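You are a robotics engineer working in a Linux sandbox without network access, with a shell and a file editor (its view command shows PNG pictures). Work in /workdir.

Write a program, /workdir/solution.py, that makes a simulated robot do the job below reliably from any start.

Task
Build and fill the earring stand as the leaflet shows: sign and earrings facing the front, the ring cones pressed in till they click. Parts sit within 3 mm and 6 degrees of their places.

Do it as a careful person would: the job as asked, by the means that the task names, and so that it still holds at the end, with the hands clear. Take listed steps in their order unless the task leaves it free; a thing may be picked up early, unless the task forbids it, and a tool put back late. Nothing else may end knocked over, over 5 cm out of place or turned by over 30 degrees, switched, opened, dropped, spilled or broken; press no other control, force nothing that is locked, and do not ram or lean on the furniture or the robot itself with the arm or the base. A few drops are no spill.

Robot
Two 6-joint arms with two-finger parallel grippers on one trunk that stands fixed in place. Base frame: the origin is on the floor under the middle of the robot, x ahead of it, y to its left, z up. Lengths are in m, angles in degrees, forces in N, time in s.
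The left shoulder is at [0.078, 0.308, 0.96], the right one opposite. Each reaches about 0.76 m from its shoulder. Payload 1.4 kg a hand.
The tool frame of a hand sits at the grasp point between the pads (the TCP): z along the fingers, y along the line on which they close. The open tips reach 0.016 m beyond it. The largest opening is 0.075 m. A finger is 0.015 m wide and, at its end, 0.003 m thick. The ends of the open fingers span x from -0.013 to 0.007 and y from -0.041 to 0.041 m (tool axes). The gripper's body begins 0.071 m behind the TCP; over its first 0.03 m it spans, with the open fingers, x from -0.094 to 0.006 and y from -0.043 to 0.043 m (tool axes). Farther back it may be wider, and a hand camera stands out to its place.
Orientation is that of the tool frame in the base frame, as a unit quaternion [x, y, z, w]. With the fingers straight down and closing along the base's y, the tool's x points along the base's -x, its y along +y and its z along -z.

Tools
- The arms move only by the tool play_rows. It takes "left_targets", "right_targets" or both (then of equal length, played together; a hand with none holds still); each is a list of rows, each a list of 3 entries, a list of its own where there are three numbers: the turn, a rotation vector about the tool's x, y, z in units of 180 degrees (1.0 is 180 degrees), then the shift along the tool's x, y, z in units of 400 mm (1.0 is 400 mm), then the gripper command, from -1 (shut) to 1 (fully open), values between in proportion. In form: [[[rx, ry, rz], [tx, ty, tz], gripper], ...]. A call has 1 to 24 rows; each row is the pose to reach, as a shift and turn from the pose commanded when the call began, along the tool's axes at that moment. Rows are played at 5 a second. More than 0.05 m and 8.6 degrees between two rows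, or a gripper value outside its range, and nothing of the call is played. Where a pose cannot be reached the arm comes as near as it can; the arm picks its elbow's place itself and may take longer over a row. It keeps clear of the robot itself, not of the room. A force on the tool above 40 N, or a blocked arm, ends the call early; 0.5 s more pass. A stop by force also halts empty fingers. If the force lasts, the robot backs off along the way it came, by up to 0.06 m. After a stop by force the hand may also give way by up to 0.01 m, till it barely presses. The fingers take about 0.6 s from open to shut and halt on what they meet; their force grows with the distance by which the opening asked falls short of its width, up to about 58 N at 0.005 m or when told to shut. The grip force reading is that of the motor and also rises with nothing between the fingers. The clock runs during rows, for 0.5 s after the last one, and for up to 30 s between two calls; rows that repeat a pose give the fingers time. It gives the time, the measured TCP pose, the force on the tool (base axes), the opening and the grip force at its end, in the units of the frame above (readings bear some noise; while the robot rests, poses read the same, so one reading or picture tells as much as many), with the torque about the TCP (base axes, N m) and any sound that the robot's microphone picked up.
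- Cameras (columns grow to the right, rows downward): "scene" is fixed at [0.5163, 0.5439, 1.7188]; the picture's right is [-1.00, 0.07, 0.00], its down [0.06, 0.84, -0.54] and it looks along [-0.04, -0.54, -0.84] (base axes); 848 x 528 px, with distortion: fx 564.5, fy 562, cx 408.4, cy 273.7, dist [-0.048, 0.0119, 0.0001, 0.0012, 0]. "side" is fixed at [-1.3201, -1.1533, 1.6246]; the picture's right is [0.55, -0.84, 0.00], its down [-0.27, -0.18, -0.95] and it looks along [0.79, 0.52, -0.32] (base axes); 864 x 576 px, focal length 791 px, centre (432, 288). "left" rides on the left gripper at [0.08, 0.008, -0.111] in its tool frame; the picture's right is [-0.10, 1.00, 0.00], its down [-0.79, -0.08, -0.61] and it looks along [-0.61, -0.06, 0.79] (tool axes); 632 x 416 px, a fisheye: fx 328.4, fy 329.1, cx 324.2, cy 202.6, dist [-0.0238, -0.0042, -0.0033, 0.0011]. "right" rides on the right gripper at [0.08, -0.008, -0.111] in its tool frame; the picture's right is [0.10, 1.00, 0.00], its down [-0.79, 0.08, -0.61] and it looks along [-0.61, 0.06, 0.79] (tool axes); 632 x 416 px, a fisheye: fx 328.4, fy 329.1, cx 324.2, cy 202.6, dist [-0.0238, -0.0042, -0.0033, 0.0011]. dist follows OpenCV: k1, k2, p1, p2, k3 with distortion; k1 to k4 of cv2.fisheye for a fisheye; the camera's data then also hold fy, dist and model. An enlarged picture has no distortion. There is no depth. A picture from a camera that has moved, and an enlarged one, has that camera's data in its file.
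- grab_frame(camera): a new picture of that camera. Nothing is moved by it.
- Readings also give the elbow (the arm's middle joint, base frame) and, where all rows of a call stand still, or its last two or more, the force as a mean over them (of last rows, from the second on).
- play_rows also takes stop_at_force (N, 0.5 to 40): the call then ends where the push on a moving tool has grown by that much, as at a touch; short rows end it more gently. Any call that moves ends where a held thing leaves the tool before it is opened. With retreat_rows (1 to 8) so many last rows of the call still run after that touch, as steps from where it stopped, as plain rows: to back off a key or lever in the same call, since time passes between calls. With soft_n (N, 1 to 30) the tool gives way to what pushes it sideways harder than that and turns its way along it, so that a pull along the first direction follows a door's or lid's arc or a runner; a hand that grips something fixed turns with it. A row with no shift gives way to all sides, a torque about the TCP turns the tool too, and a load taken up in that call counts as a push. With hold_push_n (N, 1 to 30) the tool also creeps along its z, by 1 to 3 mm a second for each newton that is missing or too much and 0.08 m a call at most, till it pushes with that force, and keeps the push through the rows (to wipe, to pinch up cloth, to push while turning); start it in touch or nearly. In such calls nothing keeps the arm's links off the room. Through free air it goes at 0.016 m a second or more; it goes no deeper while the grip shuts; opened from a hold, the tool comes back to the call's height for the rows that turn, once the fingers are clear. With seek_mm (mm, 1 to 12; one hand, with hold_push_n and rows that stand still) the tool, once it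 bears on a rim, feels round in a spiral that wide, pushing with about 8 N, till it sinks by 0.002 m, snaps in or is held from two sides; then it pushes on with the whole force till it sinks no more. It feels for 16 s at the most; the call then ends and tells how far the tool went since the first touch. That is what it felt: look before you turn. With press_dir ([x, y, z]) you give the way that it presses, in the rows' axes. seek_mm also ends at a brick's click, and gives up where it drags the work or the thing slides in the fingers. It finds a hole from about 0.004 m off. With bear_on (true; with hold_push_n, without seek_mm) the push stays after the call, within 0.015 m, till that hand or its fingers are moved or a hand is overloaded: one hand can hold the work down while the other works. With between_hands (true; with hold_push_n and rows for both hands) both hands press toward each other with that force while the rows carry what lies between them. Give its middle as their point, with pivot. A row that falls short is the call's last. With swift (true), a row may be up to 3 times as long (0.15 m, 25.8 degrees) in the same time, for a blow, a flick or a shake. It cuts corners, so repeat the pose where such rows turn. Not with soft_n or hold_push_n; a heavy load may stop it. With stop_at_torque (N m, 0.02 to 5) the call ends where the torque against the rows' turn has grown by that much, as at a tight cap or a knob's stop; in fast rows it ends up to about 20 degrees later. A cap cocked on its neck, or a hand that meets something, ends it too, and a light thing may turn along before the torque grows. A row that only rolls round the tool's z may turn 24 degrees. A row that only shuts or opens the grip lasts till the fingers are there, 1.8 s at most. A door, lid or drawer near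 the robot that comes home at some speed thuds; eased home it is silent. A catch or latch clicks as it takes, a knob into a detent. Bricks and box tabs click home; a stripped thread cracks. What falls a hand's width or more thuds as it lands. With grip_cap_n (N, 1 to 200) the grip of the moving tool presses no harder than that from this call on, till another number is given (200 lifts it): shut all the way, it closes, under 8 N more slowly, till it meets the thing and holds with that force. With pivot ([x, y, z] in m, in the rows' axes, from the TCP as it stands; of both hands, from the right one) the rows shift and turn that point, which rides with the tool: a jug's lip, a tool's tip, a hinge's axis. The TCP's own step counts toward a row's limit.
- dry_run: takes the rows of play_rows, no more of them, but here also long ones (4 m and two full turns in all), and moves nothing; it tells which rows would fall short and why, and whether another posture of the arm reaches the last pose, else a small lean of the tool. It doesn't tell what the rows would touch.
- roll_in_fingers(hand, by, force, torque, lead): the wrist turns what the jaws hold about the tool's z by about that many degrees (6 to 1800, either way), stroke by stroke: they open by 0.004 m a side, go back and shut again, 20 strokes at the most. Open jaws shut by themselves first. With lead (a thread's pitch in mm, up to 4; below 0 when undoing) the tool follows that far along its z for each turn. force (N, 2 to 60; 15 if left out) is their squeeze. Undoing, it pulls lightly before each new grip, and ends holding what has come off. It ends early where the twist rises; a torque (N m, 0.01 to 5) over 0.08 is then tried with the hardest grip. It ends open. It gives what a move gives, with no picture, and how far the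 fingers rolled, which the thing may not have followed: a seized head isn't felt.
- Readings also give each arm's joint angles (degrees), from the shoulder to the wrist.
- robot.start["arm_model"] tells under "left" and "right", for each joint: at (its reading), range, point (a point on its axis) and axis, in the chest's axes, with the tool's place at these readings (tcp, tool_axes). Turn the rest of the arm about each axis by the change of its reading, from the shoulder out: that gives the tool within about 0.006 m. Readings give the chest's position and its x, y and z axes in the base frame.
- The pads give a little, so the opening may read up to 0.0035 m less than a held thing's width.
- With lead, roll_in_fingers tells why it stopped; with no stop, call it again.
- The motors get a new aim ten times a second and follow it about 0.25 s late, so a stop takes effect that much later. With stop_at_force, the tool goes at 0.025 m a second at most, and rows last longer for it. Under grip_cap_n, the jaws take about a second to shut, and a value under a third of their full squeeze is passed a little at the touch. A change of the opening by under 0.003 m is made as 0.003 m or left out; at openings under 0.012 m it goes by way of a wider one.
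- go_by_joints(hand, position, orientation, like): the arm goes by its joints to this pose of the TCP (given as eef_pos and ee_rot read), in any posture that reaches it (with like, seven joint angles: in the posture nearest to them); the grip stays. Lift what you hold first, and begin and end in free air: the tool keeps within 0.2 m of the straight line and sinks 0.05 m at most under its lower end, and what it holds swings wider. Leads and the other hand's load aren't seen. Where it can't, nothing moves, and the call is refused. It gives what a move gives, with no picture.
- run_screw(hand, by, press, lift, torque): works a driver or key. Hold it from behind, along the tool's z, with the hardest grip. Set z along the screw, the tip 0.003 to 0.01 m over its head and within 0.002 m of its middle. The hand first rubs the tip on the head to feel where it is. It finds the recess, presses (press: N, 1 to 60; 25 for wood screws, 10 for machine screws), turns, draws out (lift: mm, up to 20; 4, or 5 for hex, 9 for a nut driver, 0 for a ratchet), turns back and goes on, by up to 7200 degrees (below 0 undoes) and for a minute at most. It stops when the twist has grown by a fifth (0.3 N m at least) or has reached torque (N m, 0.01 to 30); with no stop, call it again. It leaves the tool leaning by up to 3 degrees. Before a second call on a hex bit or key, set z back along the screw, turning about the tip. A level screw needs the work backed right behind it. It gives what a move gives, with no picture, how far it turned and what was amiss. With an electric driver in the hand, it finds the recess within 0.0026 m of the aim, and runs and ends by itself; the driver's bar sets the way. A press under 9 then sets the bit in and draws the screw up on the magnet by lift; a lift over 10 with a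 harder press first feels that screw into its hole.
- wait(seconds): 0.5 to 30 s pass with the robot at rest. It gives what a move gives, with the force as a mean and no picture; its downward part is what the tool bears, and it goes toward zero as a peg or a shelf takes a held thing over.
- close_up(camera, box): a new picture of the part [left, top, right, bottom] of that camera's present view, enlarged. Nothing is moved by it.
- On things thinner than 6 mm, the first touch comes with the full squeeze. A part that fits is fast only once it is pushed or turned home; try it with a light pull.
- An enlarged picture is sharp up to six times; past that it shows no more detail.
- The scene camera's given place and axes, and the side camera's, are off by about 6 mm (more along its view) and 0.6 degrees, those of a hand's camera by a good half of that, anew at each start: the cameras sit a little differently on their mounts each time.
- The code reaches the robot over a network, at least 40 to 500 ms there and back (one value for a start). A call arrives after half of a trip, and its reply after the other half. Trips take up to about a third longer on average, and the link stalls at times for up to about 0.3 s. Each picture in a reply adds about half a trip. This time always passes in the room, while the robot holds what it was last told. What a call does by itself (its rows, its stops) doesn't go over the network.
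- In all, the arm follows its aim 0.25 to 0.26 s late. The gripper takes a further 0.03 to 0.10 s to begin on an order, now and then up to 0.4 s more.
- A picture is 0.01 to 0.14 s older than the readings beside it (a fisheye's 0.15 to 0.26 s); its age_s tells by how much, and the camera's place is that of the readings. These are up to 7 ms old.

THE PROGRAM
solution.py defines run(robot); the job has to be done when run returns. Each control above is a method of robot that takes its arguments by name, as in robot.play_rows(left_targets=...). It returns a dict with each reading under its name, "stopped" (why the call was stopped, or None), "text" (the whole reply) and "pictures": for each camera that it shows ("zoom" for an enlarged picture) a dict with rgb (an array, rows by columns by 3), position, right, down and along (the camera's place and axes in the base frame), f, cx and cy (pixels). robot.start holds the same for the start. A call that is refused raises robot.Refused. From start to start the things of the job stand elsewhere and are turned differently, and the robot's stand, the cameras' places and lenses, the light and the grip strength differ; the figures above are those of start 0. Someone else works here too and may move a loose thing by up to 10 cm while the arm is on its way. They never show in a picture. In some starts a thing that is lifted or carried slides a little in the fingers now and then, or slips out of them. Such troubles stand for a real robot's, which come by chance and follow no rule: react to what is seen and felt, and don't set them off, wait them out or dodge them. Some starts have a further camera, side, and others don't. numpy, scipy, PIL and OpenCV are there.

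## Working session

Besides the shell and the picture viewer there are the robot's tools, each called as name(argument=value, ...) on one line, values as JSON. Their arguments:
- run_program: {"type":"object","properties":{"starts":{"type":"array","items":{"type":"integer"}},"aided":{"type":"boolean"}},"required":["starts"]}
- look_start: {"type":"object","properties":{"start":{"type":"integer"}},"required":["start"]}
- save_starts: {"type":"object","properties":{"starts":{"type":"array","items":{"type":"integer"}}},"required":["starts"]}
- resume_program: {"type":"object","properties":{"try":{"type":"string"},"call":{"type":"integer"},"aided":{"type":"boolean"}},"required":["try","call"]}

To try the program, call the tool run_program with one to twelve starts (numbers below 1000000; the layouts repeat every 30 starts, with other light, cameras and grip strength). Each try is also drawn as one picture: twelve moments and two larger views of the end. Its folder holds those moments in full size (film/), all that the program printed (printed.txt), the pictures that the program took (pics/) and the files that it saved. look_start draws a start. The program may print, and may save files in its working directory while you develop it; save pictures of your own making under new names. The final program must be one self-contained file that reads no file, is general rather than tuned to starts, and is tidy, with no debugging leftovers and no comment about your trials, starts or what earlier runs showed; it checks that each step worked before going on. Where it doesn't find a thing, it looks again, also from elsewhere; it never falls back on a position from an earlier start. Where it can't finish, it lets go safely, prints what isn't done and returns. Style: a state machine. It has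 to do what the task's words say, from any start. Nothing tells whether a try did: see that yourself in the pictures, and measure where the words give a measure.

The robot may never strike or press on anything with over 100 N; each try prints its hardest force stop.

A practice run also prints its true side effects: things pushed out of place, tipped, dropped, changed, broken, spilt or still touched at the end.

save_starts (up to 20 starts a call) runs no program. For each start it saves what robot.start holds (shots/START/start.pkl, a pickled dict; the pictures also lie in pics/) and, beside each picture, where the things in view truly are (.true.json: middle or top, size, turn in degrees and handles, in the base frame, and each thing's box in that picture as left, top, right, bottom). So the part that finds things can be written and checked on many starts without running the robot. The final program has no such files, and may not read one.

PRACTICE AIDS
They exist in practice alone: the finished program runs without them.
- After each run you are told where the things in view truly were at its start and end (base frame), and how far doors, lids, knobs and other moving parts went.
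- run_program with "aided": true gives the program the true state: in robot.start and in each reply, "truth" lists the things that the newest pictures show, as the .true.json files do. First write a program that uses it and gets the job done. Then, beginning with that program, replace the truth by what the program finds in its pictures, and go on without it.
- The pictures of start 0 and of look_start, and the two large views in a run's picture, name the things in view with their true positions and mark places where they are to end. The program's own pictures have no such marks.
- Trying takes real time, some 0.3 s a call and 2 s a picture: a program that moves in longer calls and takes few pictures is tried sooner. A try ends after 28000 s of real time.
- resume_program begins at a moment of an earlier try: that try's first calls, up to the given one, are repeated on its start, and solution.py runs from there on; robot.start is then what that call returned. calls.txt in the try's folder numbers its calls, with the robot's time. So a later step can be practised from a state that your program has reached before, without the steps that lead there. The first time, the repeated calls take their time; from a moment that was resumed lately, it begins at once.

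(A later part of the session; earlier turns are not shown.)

run_program(starts=[246,250,255,234,256,257,258,259,260,261,262,263], aided=true)

```text
start 246: the program ran to its end; ended at 1699 s after 826 calls; force stops 0; side effects: none; picture: runs/040_start246/film.png
truly, at the start (base frame, m): stepped cheek middle [0.538, 0.29, 0.843], turned -90.0 degrees; stepped cheek middle [0.538, 0.345, 0.843], turned -90.0 degrees; slotted card rail middle [0.328, 0.362, 0.763], turned 84.0 degrees; slotted card rail middle [0.375, 0.1, 0.763], turned -90.0 degrees; slotted card rail middle [0.398, -0.217, 0.763], turned 69.0 degrees; earring sign middle [0.525, 0.455, 0.777], turned 0.0 degrees; red earring card middle [0.472, -0.239, 0.783], turned -90.0 degrees; blue earring card middle [0.472, -0.167, 0.783], turned -90.0 degrees; green earring card middle [0.472, -0.095, 0.783], turned -90.0 degrees; green earring card middle [0.527, -0.095, 0.783], turned -90.0 degrees; red earring card middle [0.527, -0.239, 0.783], turned -90.0 degrees; blue earring card middle [0.527, -0.167, 0.783], turned -90.0 degrees; blue earring card middle [0.582, -0.167, 0.783], turned -90.0 degrees; green earring card middle [0.582, -0.095, 0.783], turned -90.0 degrees; red earring card middle [0.582, -0.239, 0.783], turned -90.0 degrees; ring cone middle [0.505, 0.4, 0.787], turned -90.0 degrees
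truly, at the end (base frame, m): stepped cheek middle [0.447, -0.009, 0.847], turned -89.0 degrees; stepped cheek middle [0.445, 0.187, 0.847], turned -89.0 degrees; slotted card rail middle [0.393, 0.088, 0.794], turned -90.0 degrees; slotted card rail middle [0.469, 0.089, 0.85], turned 90.0 degrees; slotted card rail middle [0.431, 0.089, 0.822], turned 90.0 degrees; earring sign middle [0.502, 0.089, 0.928], turned -90.0 degrees; red earring card middle [0.466, 0.027, 0.878], turned -90.0 degrees; blue earring card middle [0.465, 0.152, 0.878], turned -90.0 degrees; green earring card middle [0.465, 0.089, 0.878], turned -90.0 degrees; green earring card middle [0.427, 0.151, 0.85], turned -90.0 degrees; red earring card middle [0.427, 0.088, 0.85], turned -90.0 degrees; blue earring card middle [0.428, 0.026, 0.85], turned -90.0 degrees; blue earring card middle [0.389, 0.087, 0.822], turned -90.0 degrees; green earring card middle [0.39, 0.025, 0.822], turned -90.0 degrees; red earring card middle [0.389, 0.149, 0.822], turned -90.0 degrees; ring cone middle [0.353, 0.003, 0.792], turned -90.0 degrees
The earring stand is built and filled.

start 250: the program ran to its end; ended at 1656 s after 887 calls; force stops 0; side effects: none; picture: runs/040_start250/film.png
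truly, at the start (base frame, m): stepped cheek middle [0.538, 0.29, 0.843], turned -90.0 degrees; stepped cheek middle [0.538, 0.345, 0.843], turned -90.0 degrees; slotted card rail middle [0.294, 0.352, 0.748], turned -90.0 degrees; slotted card rail middle [0.352, 0.066, 0.763], turned -90.0 degrees; slotted card rail middle [0.385, -0.165, 0.763], turned -90.0 degrees; earring sign middle [0.525, 0.455, 0.777], turned 0.0 degrees; red earring card middle [0.472, -0.239, 0.783], turned -90.0 degrees; blue earring card middle [0.472, -0.167, 0.783], turned -90.0 degrees; green earring card middle [0.472, -0.095, 0.783], turned -90.0 degrees; green earring card middle [0.527, -0.095, 0.783], turned -90.0 degrees; red earring card middle [0.527, -0.239, 0.783], turned -90.0 degrees; blue earring card middle [0.527, -0.167, 0.783], turned -90.0 degrees; blue earring card middle [0.582, -0.167, 0.783], turned -90.0 degrees; green earring card middle [0.582, -0.095, 0.783], turned -90.0 degrees; red earring card middle [0.582, -0.239, 0.783], turned -90.0 degrees; ring cone middle [0.505, 0.4, 0.787], turned -90.0 degrees
truly, at the end (base frame, m): stepped cheek middle [0.445, -0.009, 0.847], turned -90.0 degrees; stepped cheek middle [0.445, 0.187, 0.847], turned -90.0 degrees; slotted card rail middle [0.43, 0.089, 0.822], turned 90.0 degrees; slotted card rail middle [0.468, 0.09, 0.85], turned -90.0 degrees; slotted card rail middle [0.392, 0.089, 0.794], turned -90.0 degrees; earring sign middle [0.501, 0.089, 0.928], turned -90.0 degrees; red earring card middle [0.465, 0.027, 0.878], turned -90.0 degrees; blue earring card middle [0.464, 0.152, 0.878], turned -90.0 degrees; green earring card middle [0.465, 0.089, 0.878], turned -90.0 degrees; green earring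 card middle [0.426, 0.152, 0.85], turned -90.0 degrees; red earring card middle [0.427, 0.089, 0.85], turned -90.0 degrees; blue earring card middle [0.427, 0.027, 0.85], turned -90.0 degrees; blue earring card middle [0.389, 0.089, 0.822], turned -90.0 degrees; green earring card middle [0.389, 0.027, 0.822], turned -90.0 degrees; red earring card middle [0.388, 0.15, 0.822], turned -90.0 degrees; ring cone middle [0.352, 0.004, 0.792], turned -90.0 degrees
The earring stand is built and filled.

start 255: the program ran to its end; ended at 1424 s after 843 calls; force stops 0; side effects: none; picture: runs/040_start255/film.png
truly, at the start (base frame, m): stepped cheek middle [0.538, 0.24, 0.843], turned -90.0 degrees; stepped cheek middle [0.538, 0.295, 0.843], turned -90.0 degrees; slotted card rail middle [0.37, 0.315, 0.763], turned -90.0 degrees; slotted card rail middle [0.375, 0.05, 0.763], turned -90.0 degrees; slotted card rail middle [0.426, -0.364, 0.762], turned 95.0 degrees; earring sign middle [0.525, 0.405, 0.777], turned 0.0 degrees; red earring card middle [0.472, -0.289, 0.783], turned -90.0 degrees; blue earring card middle [0.472, -0.217, 0.783], turned -90.0 degrees; green earring card middle [0.472, -0.145, 0.783], turned -90.0 degrees; green earring card middle [0.527, -0.145, 0.783], turned -90.0 degrees; red earring card middle [0.527, -0.289, 0.783], turned -90.0 degrees; blue earring card middle [0.527, -0.217, 0.783], turned -90.0 degrees; blue earring card middle [0.582, -0.217, 0.783], turned -90.0 degrees; green earring card middle [0.582, -0.145, 0.783], turned -90.0 degrees; red earring card middle [0.582, -0.289, 0.783], turned -90.0 degrees; ring cone middle [0.505, 0.35, 0.787], turned -90.0 degrees
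truly, at the end (base frame, m): stepped cheek middle [0.44, -0.059, 0.847], turned -90.0 degrees; stepped cheek middle [0.44, 0.137, 0.847], turned -90.0 degrees; slotted card rail middle [0.425, 0.038, 0.822], turned -90.0 degrees; slotted card rail middle [0.463, 0.039, 0.85], turned 90.0 degrees; slotted card rail middle [0.387, 0.039, 0.794], turned 90.0 degrees; earring sign middle [0.495, 0.039, 0.928], turned -90.0 degrees; red earring card middle [0.459, -0.024, 0.878], turned -90.0 degrees; blue earring card middle [0.459, 0.1, 0.878], turned -90.0 degrees; green earring card middle [0.459, 0.038, 0.878], turned -90.0 degrees; green earring card middle [0.421, 0.1, 0.85], turned -90.0 degrees; red earring card middle [0.422, 0.038, 0.85], turned -90.0 degrees; blue earring card middle [0.421, -0.024, 0.85], turned -90.0 degrees; blue earring card middle [0.383, 0.038, 0.822], turned -90.0 degrees; green earring card middle [0.384, -0.024, 0.822], turned -90.0 degrees; red earring card middle [0.383, 0.101, 0.822], turned -90.0 degrees; ring cone middle [0.346, -0.047, 0.792], turned -89.0 degrees
The earring stand is built and filled.

start 234: the program ran to its end; ended at 1433 s after 779 calls; force stops 0; side effects: none; picture: runs/040_start234/film.png
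truly, at the start (base frame, m): stepped cheek middle [0.438, 0.14, 0.843], turned -90.0 degrees; stepped cheek middle [0.438, 0.195, 0.843], turned -90.0 degrees; slotted card rail middle [0.27, 0.215, 0.763], turned -90.0 degrees; slotted card rail middle [0.275, -0.05, 0.763], turned -90.0 degrees; slotted card rail middle [0.422, -0.482, 0.751], turned 7.0 degrees; earring sign middle [0.425, 0.305, 0.777], turned 0.0 degrees; red earring card middle [0.372, -0.389, 0.783], turned -90.0 degrees; blue earring card middle [0.372, -0.317, 0.783], turned -90.0 degrees; green earring card middle [0.372, -0.245, 0.783], turned -90.0 degrees; green earring card middle [0.427, -0.245, 0.783], turned -90.0 degrees; red earring card middle [0.427, -0.389, 0.783], turned -90.0 degrees; blue earring card middle [0.427, -0.317, 0.783], turned -90.0 degrees; blue earring card middle [0.482, -0.317, 0.783], turned -90.0 degrees; green earring card middle [0.482, -0.245, 0.783], turned -90.0 degrees; red earring card middle [0.482, -0.389, 0.783], turned -90.0 degrees; ring cone middle [0.405, 0.25, 0.787], turned -90.0 degrees
truly, at the end (base frame, m): stepped cheek middle [0.448, -0.148, 0.847], turned -90.0 degrees; stepped cheek middle [0.449, 0.048, 0.847], turned -90.0 degrees; slotted card rail middle [0.434, -0.05, 0.822], turned -90.0 degrees; slotted card rail middle [0.472, -0.05, 0.85], turned -90.0 degrees; slotted card rail middle [0.396, -0.05, 0.794], turned 90.0 degrees; earring sign middle [0.504, -0.05, 0.928], turned -90.0 degrees; red earring card middle [0.468, -0.112, 0.878], turned -90.0 degrees; blue earring card middle [0.468, 0.012, 0.878], turned -90.0 degrees; green earring card middle [0.468, -0.05, 0.878], turned -90.0 degrees; green earring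 card middle [0.43, 0.012, 0.85], turned -90.0 degrees; red earring card middle [0.43, -0.05, 0.85], turned -90.0 degrees; blue earring card middle [0.43, -0.112, 0.85], turned -90.0 degrees; blue earring card middle [0.392, -0.05, 0.822], turned -90.0 degrees; green earring card middle [0.392, -0.112, 0.822], turned -90.0 degrees; red earring card middle [0.393, 0.012, 0.822], turned -90.0 degrees; ring cone middle [0.355, -0.134, 0.792], turned -90.0 degrees
The earring stand is built and filled.

start 256: the program ran to its end; ended at 1562 s after 897 calls; force stops 0; side effects: none; picture: runs/040_start256/film.png
truly, at the start (base frame, m): stepped cheek middle [0.538, 0.14, 0.843], turned -90.0 degrees; stepped cheek middle [0.538, 0.195, 0.843], turned -90.0 degrees; slotted card rail middle [0.37, 0.215, 0.763], turned -90.0 degrees; slotted card rail middle [0.375, -0.05, 0.763], turned -90.0 degrees; slotted card rail middle [0.42, -0.376, 0.763], turned -78.0 degrees; earring sign middle [0.525, 0.305, 0.777], turned 0.0 degrees; red earring card middle [0.472, -0.389, 0.783], turned -90.0 degrees; blue earring card middle [0.472, -0.317, 0.783], turned -90.0 degrees; green earring card middle [0.472, -0.245, 0.783], turned -90.0 degrees; green earring card middle [0.527, -0.245, 0.783], turned -90.0 degrees; red earring card middle [0.527, -0.389, 0.783], turned -90.0 degrees; blue earring card middle [0.527, -0.317, 0.783], turned -90.0 degrees; blue earring card middle [0.582, -0.317, 0.783], turned -90.0 degrees; green earring card middle [0.582, -0.245, 0.783], turned -90.0 degrees; red earring card middle [0.582, -0.389, 0.783], turned -90.0 degrees; ring cone middle [0.505, 0.25, 0.787], turned -90.0 degrees
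truly, at the end (base frame, m): stepped cheek middle [0.448, -0.115, 0.847], turned -89.0 degrees; stepped cheek middle [0.446, 0.081, 0.847], turned -89.0 degrees; slotted card rail middle [0.432, -0.018, 0.822], turned -90.0 degrees; slotted card rail middle [0.47, -0.017, 0.85], turned -90.0 degrees; slotted card rail middle [0.394, -0.018, 0.794], turned -90.0 degrees; earring sign middle [0.503, -0.017, 0.928], turned -89.0 degrees; red earring card middle [0.467, -0.08, 0.878], turned -90.0 degrees; blue earring card middle [0.466, 0.045, 0.878], turned -90.0 degrees; green earring card middle [0.467, -0.018, 0.878], turned -90.0 degrees; green earring card middle [0.428, 0.044, 0.85], turned -90.0 degrees; red earring card middle [0.429, -0.018, 0.85], turned -90.0 degrees; blue earring card middle [0.429, -0.08, 0.85], turned -90.0 degrees; blue earring card middle [0.39, -0.019, 0.822], turned -90.0 degrees; green earring card middle [0.39, -0.081, 0.822], turned -90.0 degrees; red earring card middle [0.389, 0.043, 0.822], turned -90.0 degrees; ring cone middle [0.355, -0.103, 0.792], turned -89.0 degrees
fetch: the rail is not where it was
The earring stand is built and filled.

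start 257: the program ran to its end; ended at 1478 s after 849 calls; force stops 0; side effects: none; picture: runs/040_start257/film.png
truly, at the start (base frame, m): stepped cheek middle [0.538, 0.19, 0.843], turned -90.0 degrees; stepped cheek middle [0.538, 0.245, 0.843], turned -90.0 degrees; slotted card rail middle [0.326, 0.102, 0.763], turned -92.0 degrees; slotted card rail middle [0.375, 0.0, 0.763], turned -90.0 degrees; slotted card rail middle [0.385, -0.265, 0.763], turned -90.0 degrees; earring sign middle [0.525, 0.355, 0.777], turned 0.0 degrees; red earring card middle [0.472, -0.339, 0.783], turned -90.0 degrees; blue earring card middle [0.472, -0.267, 0.783], turned -90.0 degrees; green earring card middle [0.472, -0.195, 0.783], turned -90.0 degrees; green earring card middle [0.527, -0.195, 0.783], turned -90.0 degrees; red earring card middle [0.527, -0.339, 0.783], turned -90.0 degrees; blue earring card middle [0.527, -0.267, 0.783], turned -90.0 degrees; blue earring card middle [0.582, -0.267, 0.783], turned -90.0 degrees; green earring card middle [0.582, -0.195, 0.783], turned -90.0 degrees; red earring card middle [0.582, -0.339, 0.783], turned -90.0 degrees; ring cone middle [0.505, 0.3, 0.787], turned -90.0 degrees
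truly, at the end (base frame, m): stepped cheek middle [0.456, -0.065, 0.847], turned -90.0 degrees; stepped cheek middle [0.457, 0.131, 0.847], turned -90.0 degrees; slotted card rail middle [0.442, 0.033, 0.822], turned 90.0 degrees; slotted card rail middle [0.48, 0.033, 0.85], turned -90.0 degrees; slotted card rail middle [0.404, 0.033, 0.794], turned -90.0 degrees; earring sign middle [0.513, 0.033, 0.928], turned -90.0 degrees; red earring card middle [0.476, -0.029, 0.878], turned -90.0 degrees; blue earring card middle [0.476, 0.096, 0.878], turned -90.0 degrees; green earring card middle [0.476, 0.033, 0.878], turned -90.0 degrees; green earring card middle [0.438, 0.095, 0.85], turned -90.0 degrees; red earring card middle [0.439, 0.033, 0.85], turned -90.0 degrees; blue earring card middle [0.439, -0.029, 0.85], turned -90.0 degrees; blue earring card middle [0.4, 0.032, 0.822], turned -90.0 degrees; green earring card middle [0.4, -0.03, 0.822], turned -90.0 degrees; red earring card middle [0.4, 0.094, 0.822], turned -90.0 degrees; ring cone middle [0.363, -0.052, 0.792], turned -90.0 degrees
The earring stand is built and filled.

start 258: the program ran to its end; ended at 1657 s after 900 calls; force stops 0; side effects: none; picture: runs/040_start258/film.png
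truly, at the start (base frame, m): stepped cheek middle [0.488, 0.14, 0.843], turned -90.0 degrees; stepped cheek middle [0.488, 0.195, 0.843], turned -90.0 degrees; slotted card rail middle [0.32, 0.215, 0.763], turned -90.0 degrees; slotted card rail middle [0.302, -0.109, 0.763], turned 85.0 degrees; slotted card rail middle [0.482, -0.484, 0.748], turned -9.0 degrees; earring sign middle [0.475, 0.305, 0.777], turned 0.0 degrees; red earring card middle [0.422, -0.389, 0.783], turned -90.0 degrees; blue earring card middle [0.422, -0.317, 0.783], turned -90.0 degrees; green earring card middle [0.422, -0.245, 0.783], turned -90.0 degrees; green earring card middle [0.477, -0.245, 0.783], turned -90.0 degrees; red earring card middle [0.477, -0.389, 0.783], turned -90.0 degrees; blue earring card middle [0.477, -0.317, 0.783], turned -90.0 degrees; blue earring card middle [0.532, -0.317, 0.783], turned -90.0 degrees; green earring card middle [0.532, -0.245, 0.783], turned -90.0 degrees; red earring card middle [0.532, -0.389, 0.783], turned -90.0 degrees; ring cone middle [0.455, 0.25, 0.787], turned -90.0 degrees
truly, at the end (base frame, m): stepped cheek middle [0.446, -0.115, 0.847], turned -89.0 degrees; stepped cheek middle [0.445, 0.081, 0.847], turned -89.0 degrees; slotted card rail middle [0.431, -0.018, 0.822], turned -90.0 degrees; slotted card rail middle [0.469, -0.017, 0.85], turned -90.0 degrees; slotted card rail middle [0.393, -0.018, 0.794], turned 90.0 degrees; earring sign middle [0.502, -0.016, 0.928], turned -90.0 degrees; red earring card middle [0.466, -0.079, 0.878], turned -90.0 degrees; blue earring card middle [0.465, 0.045, 0.878], turned -90.0 degrees; green earring card middle [0.465, -0.017, 0.878], turned -90.0 degrees; green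 earring card middle [0.427, 0.044, 0.85], turned -90.0 degrees; red earring card middle [0.427, -0.018, 0.85], turned -90.0 degrees; blue earring card middle [0.428, -0.08, 0.85], turned -90.0 degrees; blue earring card middle [0.389, -0.019, 0.822], turned -90.0 degrees; green earring card middle [0.39, -0.08, 0.822], turned -90.0 degrees; red earring card middle [0.389, 0.044, 0.822], turned -90.0 degrees; ring cone middle [0.353, -0.103, 0.792], turned -90.0 degrees
The earring stand is built and filled.

start 259: the program ran to its end; ended at 1646 s after 968 calls; force stops 0; side effects: none; picture: runs/040_start259/film.png
truly, at the start (base frame, m): stepped cheek middle [0.538, 0.29, 0.843], turned -90.0 degrees; stepped cheek middle [0.538, 0.345, 0.843], turned -90.0 degrees; slotted card rail middle [0.327, 0.34, 0.763], turned -83.0 degrees; slotted card rail middle [0.375, 0.1, 0.763], turned -90.0 degrees; slotted card rail middle [0.407, -0.224, 0.763], turned -72.0 degrees; earring sign middle [0.525, 0.455, 0.777], turned 0.0 degrees; red earring card middle [0.472, -0.239, 0.783], turned -90.0 degrees; blue earring card middle [0.472, -0.167, 0.783], turned -90.0 degrees; green earring card middle [0.472, -0.095, 0.783], turned -90.0 degrees; green earring card middle [0.527, -0.095, 0.783], turned -90.0 degrees; red earring card middle [0.527, -0.239, 0.783], turned -90.0 degrees; blue earring card middle [0.527, -0.167, 0.783], turned -90.0 degrees; blue earring card middle [0.582, -0.167, 0.783], turned -90.0 degrees; green earring card middle [0.582, -0.095, 0.783], turned -90.0 degrees; red earring card middle [0.582, -0.239, 0.783], turned -90.0 degrees; ring cone middle [0.505, 0.4, 0.787], turned -90.0 degrees
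truly, at the end (base frame, m): stepped cheek middle [0.44, -0.01, 0.847], turned -89.0 degrees; stepped cheek middle [0.439, 0.186, 0.847], turned -89.0 degrees; slotted card rail middle [0.387, 0.087, 0.794], turned -90.0 degrees; slotted card rail middle [0.463, 0.088, 0.85], turned 90.0 degrees; slotted card rail middle [0.425, 0.088, 0.822], turned -90.0 degrees; earring sign middle [0.496, 0.088, 0.928], turned -90.0 degrees; red earring card middle [0.46, 0.026, 0.878], turned -90.0 degrees; blue earring card middle [0.459, 0.151, 0.878], turned -90.0 degrees; green earring card middle [0.459, 0.089, 0.878], turned -90.0 degrees; green earring card middle [0.421, 0.15, 0.85], turned -90.0 degrees; red earring card middle [0.421, 0.087, 0.85], turned -90.0 degrees; blue earring card middle [0.422, 0.025, 0.85], turned -90.0 degrees; blue earring card middle [0.386, 0.087, 0.822], turned -90.0 degrees; green earring card middle [0.385, 0.025, 0.822], turned -90.0 degrees; red earring card middle [0.383, 0.149, 0.822], turned -90.0 degrees; ring cone middle [0.347, 0.003, 0.792], turned -89.0 degrees
The earring stand is built and filled.

start 260: the program ran to its end; ended at 1886 s after 935 calls; force stops 0; side effects: none; picture: runs/040_start260/film.png
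truly, at the start (base frame, m): stepped cheek middle [0.538, 0.09, 0.843], turned -90.0 degrees; stepped cheek middle [0.538, 0.145, 0.843], turned -90.0 degrees; slotted card rail middle [0.37, 0.165, 0.763], turned -90.0 degrees; slotted card rail middle [0.354, -0.15, 0.763], turned -118.0 degrees; slotted card rail middle [0.43, -0.502, 0.763], turned 98.0 degrees; earring sign middle [0.525, 0.255, 0.777], turned 0.0 degrees; red earring card middle [0.472, -0.439, 0.783], turned -90.0 degrees; blue earring card middle [0.472, -0.367, 0.783], turned -90.0 degrees; green earring card middle [0.472, -0.295, 0.783], turned -90.0 degrees; green earring card middle [0.527, -0.295, 0.783], turned -90.0 degrees; red earring card middle [0.527, -0.439, 0.783], turned -90.0 degrees; blue earring card middle [0.527, -0.367, 0.783], turned -90.0 degrees; blue earring card middle [0.582, -0.367, 0.783], turned -90.0 degrees; green earring card middle [0.582, -0.295, 0.783], turned -90.0 degrees; red earring card middle [0.582, -0.439, 0.783], turned -90.0 degrees; ring cone middle [0.505, 0.2, 0.787], turned -90.0 degrees
truly, at the end (base frame, m): stepped cheek middle [0.441, -0.165, 0.847], turned -89.0 degrees; stepped cheek middle [0.439, 0.031, 0.847], turned -89.0 degrees; slotted card rail middle [0.425, -0.067, 0.822], turned -89.0 degrees; slotted card rail middle [0.463, -0.067, 0.85], turned -89.0 degrees; slotted card rail middle [0.387, -0.068, 0.794], turned -89.0 degrees; earring sign middle [0.496, -0.066, 0.928], turned -90.0 degrees; red earring card middle [0.46, -0.129, 0.878], turned -89.0 degrees; blue earring card middle [0.459, -0.006, 0.878], turned -89.0 degrees; green earring card middle [0.459, -0.068, 0.878], turned -89.0 degrees; green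 earring card middle [0.421, -0.006, 0.85], turned -89.0 degrees; red earring card middle [0.421, -0.068, 0.85], turned -89.0 degrees; blue earring card middle [0.422, -0.13, 0.85], turned -89.0 degrees; blue earring card middle [0.383, -0.068, 0.822], turned -89.0 degrees; green earring card middle [0.385, -0.13, 0.822], turned -89.0 degrees; red earring card middle [0.383, -0.006, 0.822], turned -89.0 degrees; ring cone middle [0.347, -0.153, 0.792], turned -89.0 degrees
The earring stand is built and filled.

start 261: the program ran to its end; ended at 1457 s after 860 calls; force stops 0; side effects: none; picture: runs/040_start261/film.png
truly, at the start (base frame, m): stepped cheek middle [0.538, 0.19, 0.843], turned -90.0 degrees; stepped cheek middle [0.538, 0.245, 0.843], turned -90.0 degrees; slotted card rail middle [0.37, 0.265, 0.763], turned -90.0 degrees; slotted card rail middle [0.375, 0.0, 0.763], turned -90.0 degrees; slotted card rail middle [0.405, -0.426, 0.748], turned -175.0 degrees; earring sign middle [0.525, 0.355, 0.777], turned 0.0 degrees; red earring card middle [0.472, -0.339, 0.783], turned -90.0 degrees; blue earring card middle [0.472, -0.267, 0.783], turned -90.0 degrees; green earring card middle [0.472, -0.195, 0.783], turned -90.0 degrees; green earring card middle [0.527, -0.195, 0.783], turned -90.0 degrees; red earring card middle [0.527, -0.339, 0.783], turned -90.0 degrees; blue earring card middle [0.527, -0.267, 0.783], turned -90.0 degrees; blue earring card middle [0.582, -0.267, 0.783], turned -90.0 degrees; green earring card middle [0.582, -0.195, 0.783], turned -90.0 degrees; red earring card middle [0.582, -0.339, 0.783], turned -90.0 degrees; ring cone middle [0.505, 0.3, 0.787], turned -90.0 degrees
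truly, at the end (base frame, m): stepped cheek middle [0.445, -0.081, 0.847], turned -90.0 degrees; stepped cheek middle [0.444, 0.115, 0.847], turned -90.0 degrees; slotted card rail middle [0.43, 0.016, 0.822], turned -90.0 degrees; slotted card rail middle [0.468, 0.017, 0.85], turned -90.0 degrees; slotted card rail middle [0.392, 0.016, 0.794], turned -90.0 degrees; earring sign middle [0.501, 0.017, 0.928], turned -90.0 degrees; red earring card middle [0.465, -0.046, 0.878], turned -90.0 degrees; blue earring card middle [0.464, 0.078, 0.878], turned -90.0 degrees; green earring card middle [0.464, 0.016, 0.878], turned -90.0 degrees; green earring card middle [0.426, 0.078, 0.85], turned -90.0 degrees; red earring card middle [0.426, 0.016, 0.85], turned -90.0 degrees; blue earring card middle [0.427, -0.046, 0.85], turned -90.0 degrees; blue earring card middle [0.388, 0.015, 0.822], turned -90.0 degrees; green earring card middle [0.389, -0.046, 0.822], turned -90.0 degrees; red earring card middle [0.388, 0.077, 0.822], turned -90.0 degrees; ring cone middle [0.352, -0.069, 0.792], turned -89.0 degrees
The earring stand is built and filled.

start 262: the program ran to its end; ended at 1597 s after 923 calls; force stops 0; side effects: none; picture: runs/040_start262/film.png
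truly, at the start (base frame, m): stepped cheek middle [0.538, 0.09, 0.843], turned -90.0 degrees; stepped cheek middle [0.538, 0.145, 0.843], turned -90.0 degrees; slotted card rail middle [0.342, 0.157, 0.763], turned 93.0 degrees; slotted card rail middle [0.375, -0.1, 0.763], turned -90.0 degrees; slotted card rail middle [0.385, -0.365, 0.763], turned -90.0 degrees; earring sign middle [0.525, 0.255, 0.777], turned 0.0 degrees; red earring card middle [0.472, -0.439, 0.783], turned -90.0 degrees; blue earring card middle [0.472, -0.367, 0.783], turned -90.0 degrees; green earring card middle [0.472, -0.295, 0.783], turned -90.0 degrees; green earring card middle [0.527, -0.295, 0.783], turned -90.0 degrees; red earring card middle [0.527, -0.439, 0.783], turned -90.0 degrees; blue earring card middle [0.527, -0.367, 0.783], turned -90.0 degrees; blue earring card middle [0.582, -0.367, 0.783], turned -90.0 degrees; green earring card middle [0.582, -0.295, 0.783], turned -90.0 degrees; red earring card middle [0.582, -0.439, 0.783], turned -90.0 degrees; ring cone middle [0.505, 0.2, 0.787], turned -90.0 degrees
truly, at the end (base frame, m): stepped cheek middle [0.439, -0.168, 0.847], turned -90.0 degrees; stepped cheek middle [0.438, 0.028, 0.847], turned -90.0 degrees; slotted card rail middle [0.385, -0.07, 0.794], turned 90.0 degrees; slotted card rail middle [0.461, -0.07, 0.85], turned 90.0 degrees; slotted card rail middle [0.423, -0.07, 0.822], turned -90.0 degrees; earring sign middle [0.494, -0.069, 0.928], turned -90.0 degrees; red earring card middle [0.458, -0.132, 0.878], turned -90.0 degrees; blue earring card middle [0.457, -0.008, 0.878], turned -90.0 degrees; green earring card middle [0.457, -0.07, 0.878], turned -90.0 degrees; green earring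 card middle [0.419, -0.008, 0.85], turned -90.0 degrees; red earring card middle [0.42, -0.07, 0.85], turned -90.0 degrees; blue earring card middle [0.42, -0.132, 0.85], turned -90.0 degrees; blue earring card middle [0.382, -0.071, 0.822], turned -90.0 degrees; green earring card middle [0.382, -0.133, 0.822], turned -90.0 degrees; red earring card middle [0.381, -0.009, 0.822], turned -90.0 degrees; ring cone middle [0.345, -0.155, 0.792], turned -90.0 degrees
park: the left arm fell short: stopped in row 12 (left hand): the held thing left the tool; the commanded pose is now the measured one
fetch: the rail has slid in the fingers
The earring stand is built and filled.

start 263: the program ran to its end; ended at 1697 s after 887 calls; force stops 0; side effects: none; picture: runs/040_start263/film.png
truly, at the start (base frame, m): stepped cheek middle [0.538, 0.19, 0.843], turned -90.0 degrees; stepped cheek middle [0.538, 0.245, 0.843], turned -90.0 degrees; slotted card rail middle [0.389, 0.182, 0.763], turned 79.0 degrees; slotted card rail middle [0.37, -0.117, 0.763], turned -107.0 degrees; slotted card rail middle [0.44, -0.414, 0.759], turned -170.0 degrees; earring sign middle [0.525, 0.355, 0.777], turned 0.0 degrees; red earring card middle [0.472, -0.339, 0.783], turned -90.0 degrees; blue earring card middle [0.472, -0.267, 0.783], turned -90.0 degrees; green earring card middle [0.472, -0.195, 0.783], turned -90.0 degrees; green earring card middle [0.527, -0.195, 0.783], turned -90.0 degrees; red earring card middle [0.527, -0.339, 0.783], turned -90.0 degrees; blue earring card middle [0.527, -0.267, 0.783], turned -90.0 degrees; blue earring card middle [0.582, -0.267, 0.783], turned -90.0 degrees; green earring card middle [0.582, -0.195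, 0.783], turned -90.0 degrees; red earring card middle [0.582, -0.339, 0.783], turned -90.0 degrees; ring cone middle [0.505, 0.3, 0.787], turned -90.0 degrees
truly, at the end (base frame, m): stepped cheek middle [0.444, -0.08, 0.847], turned -89.0 degrees; stepped cheek middle [0.442, 0.116, 0.847], turned -89.0 degrees; slotted card rail middle [0.429, 0.017, 0.822], turned -89.0 degrees; slotted card rail middle [0.466, 0.018, 0.85], turned 91.0 degrees; slotted card rail middle [0.391, 0.017, 0.794], turned -89.0 degrees; earring sign middle [0.499, 0.018, 0.928], turned -89.0 degrees; red earring card middle [0.463, -0.045, 0.878], turned -89.0 degrees; blue earring card middle [0.462, 0.079, 0.878], turned -89.0 degrees; green earring card middle [0.463, 0.017, 0.878], turned -89.0 degrees; green earring card middle [0.424, 0.078, 0.85], turned -89.0 degrees; red earring card middle [0.425, 0.017, 0.85], turned -89.0 degrees; blue earring card middle [0.425, -0.045, 0.85], turned -89.0 degrees; blue earring card middle [0.388, 0.017, 0.822], turned -89.0 degrees; green earring card middle [0.387, -0.046, 0.822], turned -89.0 degrees; red earring card middle [0.386, 0.078, 0.822], turned -89.0 degrees; ring cone middle [0.351, -0.069, 0.792], turned -89.0 degrees
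fetch: the rail is not where it was
The earring stand is built and filled.
```

```bash
cd /workdir; python3 dev/final.py /workdir/solution.py; wc solution.py; sed -n 1,330p solution.py
```

```text
used once: []
attrs never read: set()
unused in outline {'eye'}
2094 lines
  2093  12543 104339 solution.py
"""Builds the earring stand and fills it as its leaflet shows.

The kit's shapes are fitted to the edges in the cameras' pictures. That tells where the parts are, how they sit in the
fingers and where the hands truly are. Each part is set down tilted beside its seat, slid till it catches, righted and
pressed home, and is then checked in a new picture. Job, at the end of the file, is the state machine that leads it all.
"""

import math
from collections import namedtuple
from contextlib import suppress
from dataclasses import dataclass
from functools import cached_property, lru_cache
from itertools import product

import cv2
import numpy as np
from scipy.spatial import ConvexHull
from scipy.spatial.transform import Rotation

MM = 0.001
DEG = math.pi / 180
EX, EY, EZ = np.eye(3)


class Trouble(Exception):
    """A step did not work out."""


class Moved(Trouble):
    """A part has been found in another pose than the plan counted on."""


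# ---------------------------------------------------------------- poses and kinematics


def rot(vector):
    return cv2.Rodrigues(np.asarray(vector, float))[0]


def rotvec(matrix):
    sine = np.array([matrix[2, 1] - matrix[1, 2], matrix[0, 2] - matrix[2, 0], matrix[1, 0] - matrix[0, 1]]) / 2
    angle = math.atan2(np.linalg.norm(sine), (np.trace(matrix[:3, :3]) - 1) / 2)
    return sine / np.sinc(angle / math.pi) if angle < 3 else Rotation.from_matrix(matrix[:3, :3]).as_rotvec()


def pose(position=(0, 0, 0), rotation=None):
    result = np.eye(4)
    result[:3, 3] = position
    if rotation is not None:
        result[:3, :3] = rotation
    return result


def inv(frame):
    return pose(-frame[:3, :3].T @ frame[:3, 3], frame[:3, :3].T)


def apply(frame, points):
    return np.asarray(points, float) @ frame[:3, :3].T + frame[:3, 3]


def shifted(frame, shift):
    return pose(frame[:3, 3] + shift, frame[:3, :3])


def blend(a, b, share):
    turn = rotvec(b[:3, :3] @ a[:3, :3].T)
    return pose(a[:3, 3] + share * (b[:3, 3] - a[:3, 3]), rot(share * turn) @ a[:3, :3])


def difference(a, b):
    """The shift and the turn that take pose b to pose a."""
    return np.r_[a[:3, 3] - b[:3, 3], rotvec(a[:3, :3] @ b[:3, :3].T)]


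def gap(a, b):
    """Distance and angle between two poses."""
    return np.linalg.norm(difference(a, b).reshape(2, 3), axis=1)


def hand_turn(yaw=0.0, lean=0.0, tip=0.0):
    """Fingers down, turned about the vertical, leaned about the closing line and tipped sideways (degrees)."""
    return rot(EZ * yaw * DEG) @ rot(EX * tip * DEG) @ rot(-EY * lean * DEG) @ np.diag([-1.0, 1.0, -1.0])


def raised(frame, height):
    return shifted(frame, height * MM * EZ)


def at(x=0.0, y=0.0, z=0.0, rotation=None):
    """A pose from millimetres."""
    return pose(np.array([x, y, z]) * MM, rotation)


def turned(degrees, axis=EZ):
    return rot(axis * degrees * DEG)


class Chain:
    """Kinematics of one arm, from the robot's own arm model."""

    JOINTS = [0, 1, 3, 4, 5, 6]
    BENT_ELBOW = 28 * DEG

    def __init__(self, model, chest):
        self.zero = np.array(model["at"])[self.JOINTS] * DEG
        self.limits = np.array(model["range"])[self.JOINTS].T * DEG
        self.limits[0, 2] = self.BENT_ELBOW
        self.points = apply(chest, np.array(model["point"])[self.JOINTS])
        axes = np.array(model["axis"])[self.JOINTS] @ chest[:3, :3].T
        self.axes = axes / np.linalg.norm(axes, axis=1, keepdims=True)
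        tool = Rotation.from_matrix(np.array(model["tool_axes"]).T).as_matrix()
        self.tool = chest @ pose(model["tcp"], tool)

    def jacobian(self, angles):
        """The tool's pose, and how each joint shifts and turns it."""
        rotation, origin = np.eye(3), np.zeros(3)
        points, axes = np.empty((6, 3)), np.empty((6, 3))
        for i in range(6):
            points[i], axes[i] = rotation @ self.points[i] + origin, rotation @ self.axes[i]
            rotation = rotation @ rot(self.axes[i] * (angles[i] - self.zero[i]))
            origin = points[i] - rotation @ self.points[i]
        tool = pose(origin, rotation) @ self.tool
        return tool, np.vstack([np.cross(axes, tool[:3, 3] - points).T, axes.T])

    def forward(self, angles):
        return self.jacobian(angles)[0]

    def solve(self, target, seed):
        """Joint angles that bring the tool to a pose or near it; of the joints' ranges only the elbow's is kept."""
        angles = np.array(seed, float)
        for _ in range(25):
            tool, jacobian = self.jacobian(angles)
            error = difference(target, tool)
            if np.abs(error).max() < 1e-5:
                break
            step = np.linalg.solve(jacobian.T @ jacobian + 2e-5 * np.eye(6), jacobian.T @ error)
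            if angles[2] <= self.BENT_ELBOW and step[2] < 0:
                jacobian[:, 2] = 0
                step = np.linalg.solve(jacobian.T @ jacobian + 2e-5 * np.eye(6), jacobian.T @ error)
            angles += step * min(1.0, 0.4 / (np.abs(step).max() + 1e-9))
            angles[2] = max(angles[2], self.BENT_ELBOW)
        return (angles + math.pi) % (2 * math.pi) - math.pi

    def posture(self, target):
        """The joint angles for a pose, with the elbow up."""
        bearing = math.atan2(*(target[:3, 3] - self.points[0])[1::-1])
        seed = np.array([bearing, 15 * DEG, 110 * DEG, 35 * DEG, 90 * DEG, 0])
        seed[5] = rotvec(inv(self.forward(seed)) @ target)[2]
        return self.solve(target, seed)

    def margin(self, angles):
        """How far the nearest joint is from its end; an elbow that is nearly straight counts as nearer."""
        return np.minimum((angles - self.limits[0]) / [1, 1, 4.5, 1, 1, 1], self.limits[1] - angles).min()


# ---------------------------------------------------------------- the kit's shapes (mm)


class Shape:
    """Straight edges to look for, and boxes that hide what lies behind them. Built in mm."""

    hides_itself = True

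    def __init__(self):
        self.edges, self.dark, self.boxes = np.zeros((0, 2, 3)), np.zeros((0, 3)), []

    def outline(self, eye):
        return self.edges, self.dark

    def lines(self, starts, ends, dark=0.0):
        self.edges = np.concatenate([self.edges, np.stack([starts, ends], 1) * MM])
        self.dark = np.concatenate([self.dark, np.broadcast_to(dark, (len(starts), 3))])
        return self

    def solid(self, low, high):
        self.boxes.append(((np.array(low) + 0.04) * MM, (np.array(high) - 0.04) * MM))
        return self

    def chain(self, corners):
        corners = np.array(corners, float)
        return self.lines(corners[:-1], corners[1:])

    def prism(self, corners, depth):
        corners = np.array(corners, float)
        following = np.roll(corners, -1, 0)
        return self.lines(corners, following).lines(corners + depth, following + depth).lines(corners, corners + depth)

    def block(self, x0, x1, y0, y1, z0, z1):
        self.prism([(x0, y0, z0), (x1, y0, z0), (x1, y1, z0), (x0, y1, z0)], (z1 - z0) * EZ)
        return self.solid((x0, y0, z0), (x1, y1, z1))

    def opening(self, corners):
        """The rim of a dark slot or hole."""
        corners = np.array(corners, float)
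        following = np.roll(corners, -1, 0)
        return self.lines(corners, following, corners.mean(0) - (corners + following) / 2)

    def slot(self, x, y, z, half_x, half_y):
        return self.opening([(x + i * half_x, y + j * half_y, z) for i, j in ((-1, -1), (1, -1), (1, 1), (-1, 1))])

    def board(self, along, half, tops, bottoms):
        """A board cut in steps. tops and bottoms alternate places along it with the heights between them."""
        across = np.abs(np.cross(along, EZ)) * half
        sides = [[(side[i + j], side[i + 1]) for i in range(0, len(side) - 1, 2) for j in (0, 2)]
                 for side in (tops, bottoms)]
        self.prism([s * along + z * EZ - across for s, z in sides[0] + sides[1][::-1]], 2 * across)
        cuts = sorted(set(tops[::2] + bottoms[::2]))
        for start, end in zip(cuts, cuts[1:]):
            top, bottom = (side[2 * np.searchsorted(side[::2], (start + end) / 2) - 1] for side in (tops, bottoms))
            self.solid(start * along - across + bottom * EZ, end * along + across + top * EZ)
        return self

    @cached_property
    def bounds(self):
        boxes = np.array(self.boxes)
        return boxes[:, 0].min(0), boxes[:, 1].max(0)

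    @cached_property
    def points(self):
        return np.concatenate([box_points(low, high, 7 * MM) for low, high in self.boxes])

    def distance(self, points, limit):
        """How near the points come to the shape, up to a limit; below zero inside it."""
        low, high = self.bounds
        points = points[((points > low - limit) & (points < high + limit)).all(1)]
        if not len(points):
            return limit
        boxes = np.array(self.boxes)
        outside = np.maximum(boxes[:, 0] - points[:, None], points[:, None] - boxes[:, 1])
        return min(limit, (np.linalg.norm(np.maximum(outside, 0), axis=2) + np.minimum(outside.max(2), 0)).min())


def box_points(low, high, pitch):
    """Points all over a box's surface."""
    axes = [np.linspace(a, b, max(2, math.ceil((b - a) / pitch) + 1)) for a, b in zip(low, high)]
    grid = np.stack(np.meshgrid(*axes), -1).reshape(-1, 3)
    return grid[(np.isclose(grid, low) | np.isclose(grid, high)).any(1)]


def circle(x, y, z, radius, count=16):
    angles = np.arange(count) * 2 * math.pi / count
    radius = radius * (1 + (math.pi / count) ** 2 / 3)
    return np.column_stack([x + radius * np.cos(angles), y + radius * np.sin(angles), np.full(count, z)])


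class Turned(Shape):
    """A turned part, given by (height, radius) pairs; its outline depends on the eye's place."""

    hides_itself = False

    def __init__(self, profile):
        super().__init__()
        self.profile = np.array(profile, float)
        heights = np.linspace(0, self.profile[-1, 0], 6)
        for low, high in zip(heights, heights[1:]):
            radius = 0.9 * np.interp(low, *self.profile.T)
            self.solid((-radius, -radius, low), (radius, radius, high))

    def outline(self, eye):
        eye = eye / MM
        bearing, distance = math.atan2(eye[1], eye[0]), math.hypot(eye[0], eye[1])
        edges = []
        for (z0, r0), (z1, r1) in zip(self.profile, self.profile[1:]):
            cosine = (r0 + (r1 - r0) * (eye[2] - z0) / (z1 - z0)) / distance
            width = math.acos(np.clip(cosine, -1, 1))
            if abs(cosine) < 1:
                for angle in (bearing - width, bearing + width):
                    edges.append([(r * math.cos(angle), r * math.sin(angle), z) for z, r in ((z0, r0), (z1, r1))])
        z, radius = self.profile[0]
        arc = [(radius * math.cos(a), radius * math.sin(a), z) for a in bearing + np.linspace(-1.4, 1.4, 11)]
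        edges += zip(arc, arc[1:])
        return np.array(edges) * MM, np.zeros((len(edges), 3))


CHEEK_X, CHEEK_Y, TAB_DEPTH = -49, 98, 14
STEPS = [(17, 22), (55, 50), (93, 78)]
STEP_NOTCH, RAIL_NOTCH, RAIL_HEIGHT, RAIL_HALF = 6, 5, 22, 112.8
FORK, FORK_DEPTH, SIGN_NOTCH = (126, 165), 18, 12
CARD_PITCH, CARD_DEPTH = 62, 11
HOLE_X, HOLE_Y, PEG = -72, 85, 11
BASE_HEIGHT, HOLDER_HEIGHT, TRAY_HEIGHT, TABLE_HEIGHT = 19, 15, 12, 740
STRIPS_X, STRIPS_Y = (-52.2, 2.8, 57.8), (-339, -267, -195)


def notched(half, width, depth):
    """The lower side of a board that is notched where it crosses the two cheeks."""
    return [-half, 0, -CHEEK_Y - width, depth, -CHEEK_Y + width, 0, CHEEK_Y - width, depth, CHEEK_Y + width, 0, half]


def base_shape():
    shape = Shape().block(-95, 95, -125, 125, -BASE_HEIGHT, 0)
    for side in (-1, 1):
        shape.slot(15, side * CHEEK_Y, 0, 40.3, 3.3).opening(circle(HOLE_X, side * HOLE_Y, 0, 5.4))
    return shape


def cheek_shape():
    tops = [0]
    for (middle, height), end in zip(STEPS, (36, 74, 108)):
        tops += [height, middle - 8.5, height - STEP_NOTCH, middle + 8.5, height, end]
    tops += [FORK[1], FORK[0] - 3, FORK[1] - FORK_DEPTH, FORK[0] + 3, FORK[1], 140]
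    return Shape().board(EX, 2.9, tops, [0, 0, 24, -TAB_DEPTH, 104, 0, 140])


def rail_shape():
    shape = Shape().board(EY, 7.95, [-RAIL_HALF, RAIL_HEIGHT, RAIL_HALF], notched(RAIL_HALF, 3.7, RAIL_NOTCH))
    for place in (-1, 0, 1):
        shape.slot(0, place * CARD_PITCH, RAIL_HEIGHT, 1.3, 22.6)
    return shape


def card_shape():
    shape = Shape().solid((-1, -22, 0), (1, 22, 56)).chain([(-1, -19, 56), (-1, 19, 56)])
    return shape.chain([(-1, y, z) for y, z in ((-22, 53), (-22, 3), (-20, 0), (20, 0), (22, 3), (22, 53))])


def tray_shape():
    """The tray with what is fixed to it: strips for the cards and the sign, a holder for cheeks and cones."""
    shape = Shape().solid((-207, -400, -100), (122, 400, -2))
    for inset in (0, 5):
        x0, x1, y = -207 + inset, 122 - inset, 400 - inset
        shape.chain([(x0, -y, -1.7), (x1, -y, -1.7), (x1, y, -1.7), (x0, y, -1.7), (x0, -y, -1.7)])
    for x in STRIPS_X:
        shape.block(x - 8.1, x + 8.1, -369, -165, 0, HOLDER_HEIGHT)
        for y in STRIPS_Y:
            shape.slot(x, y, HOLDER_HEIGHT, 1.4, 23.1)
    return shape.block(-62.2, 73, 170, 325, 0, HOLDER_HEIGHT).block(-92, 88, 345, 365.3, 0, 13)
```

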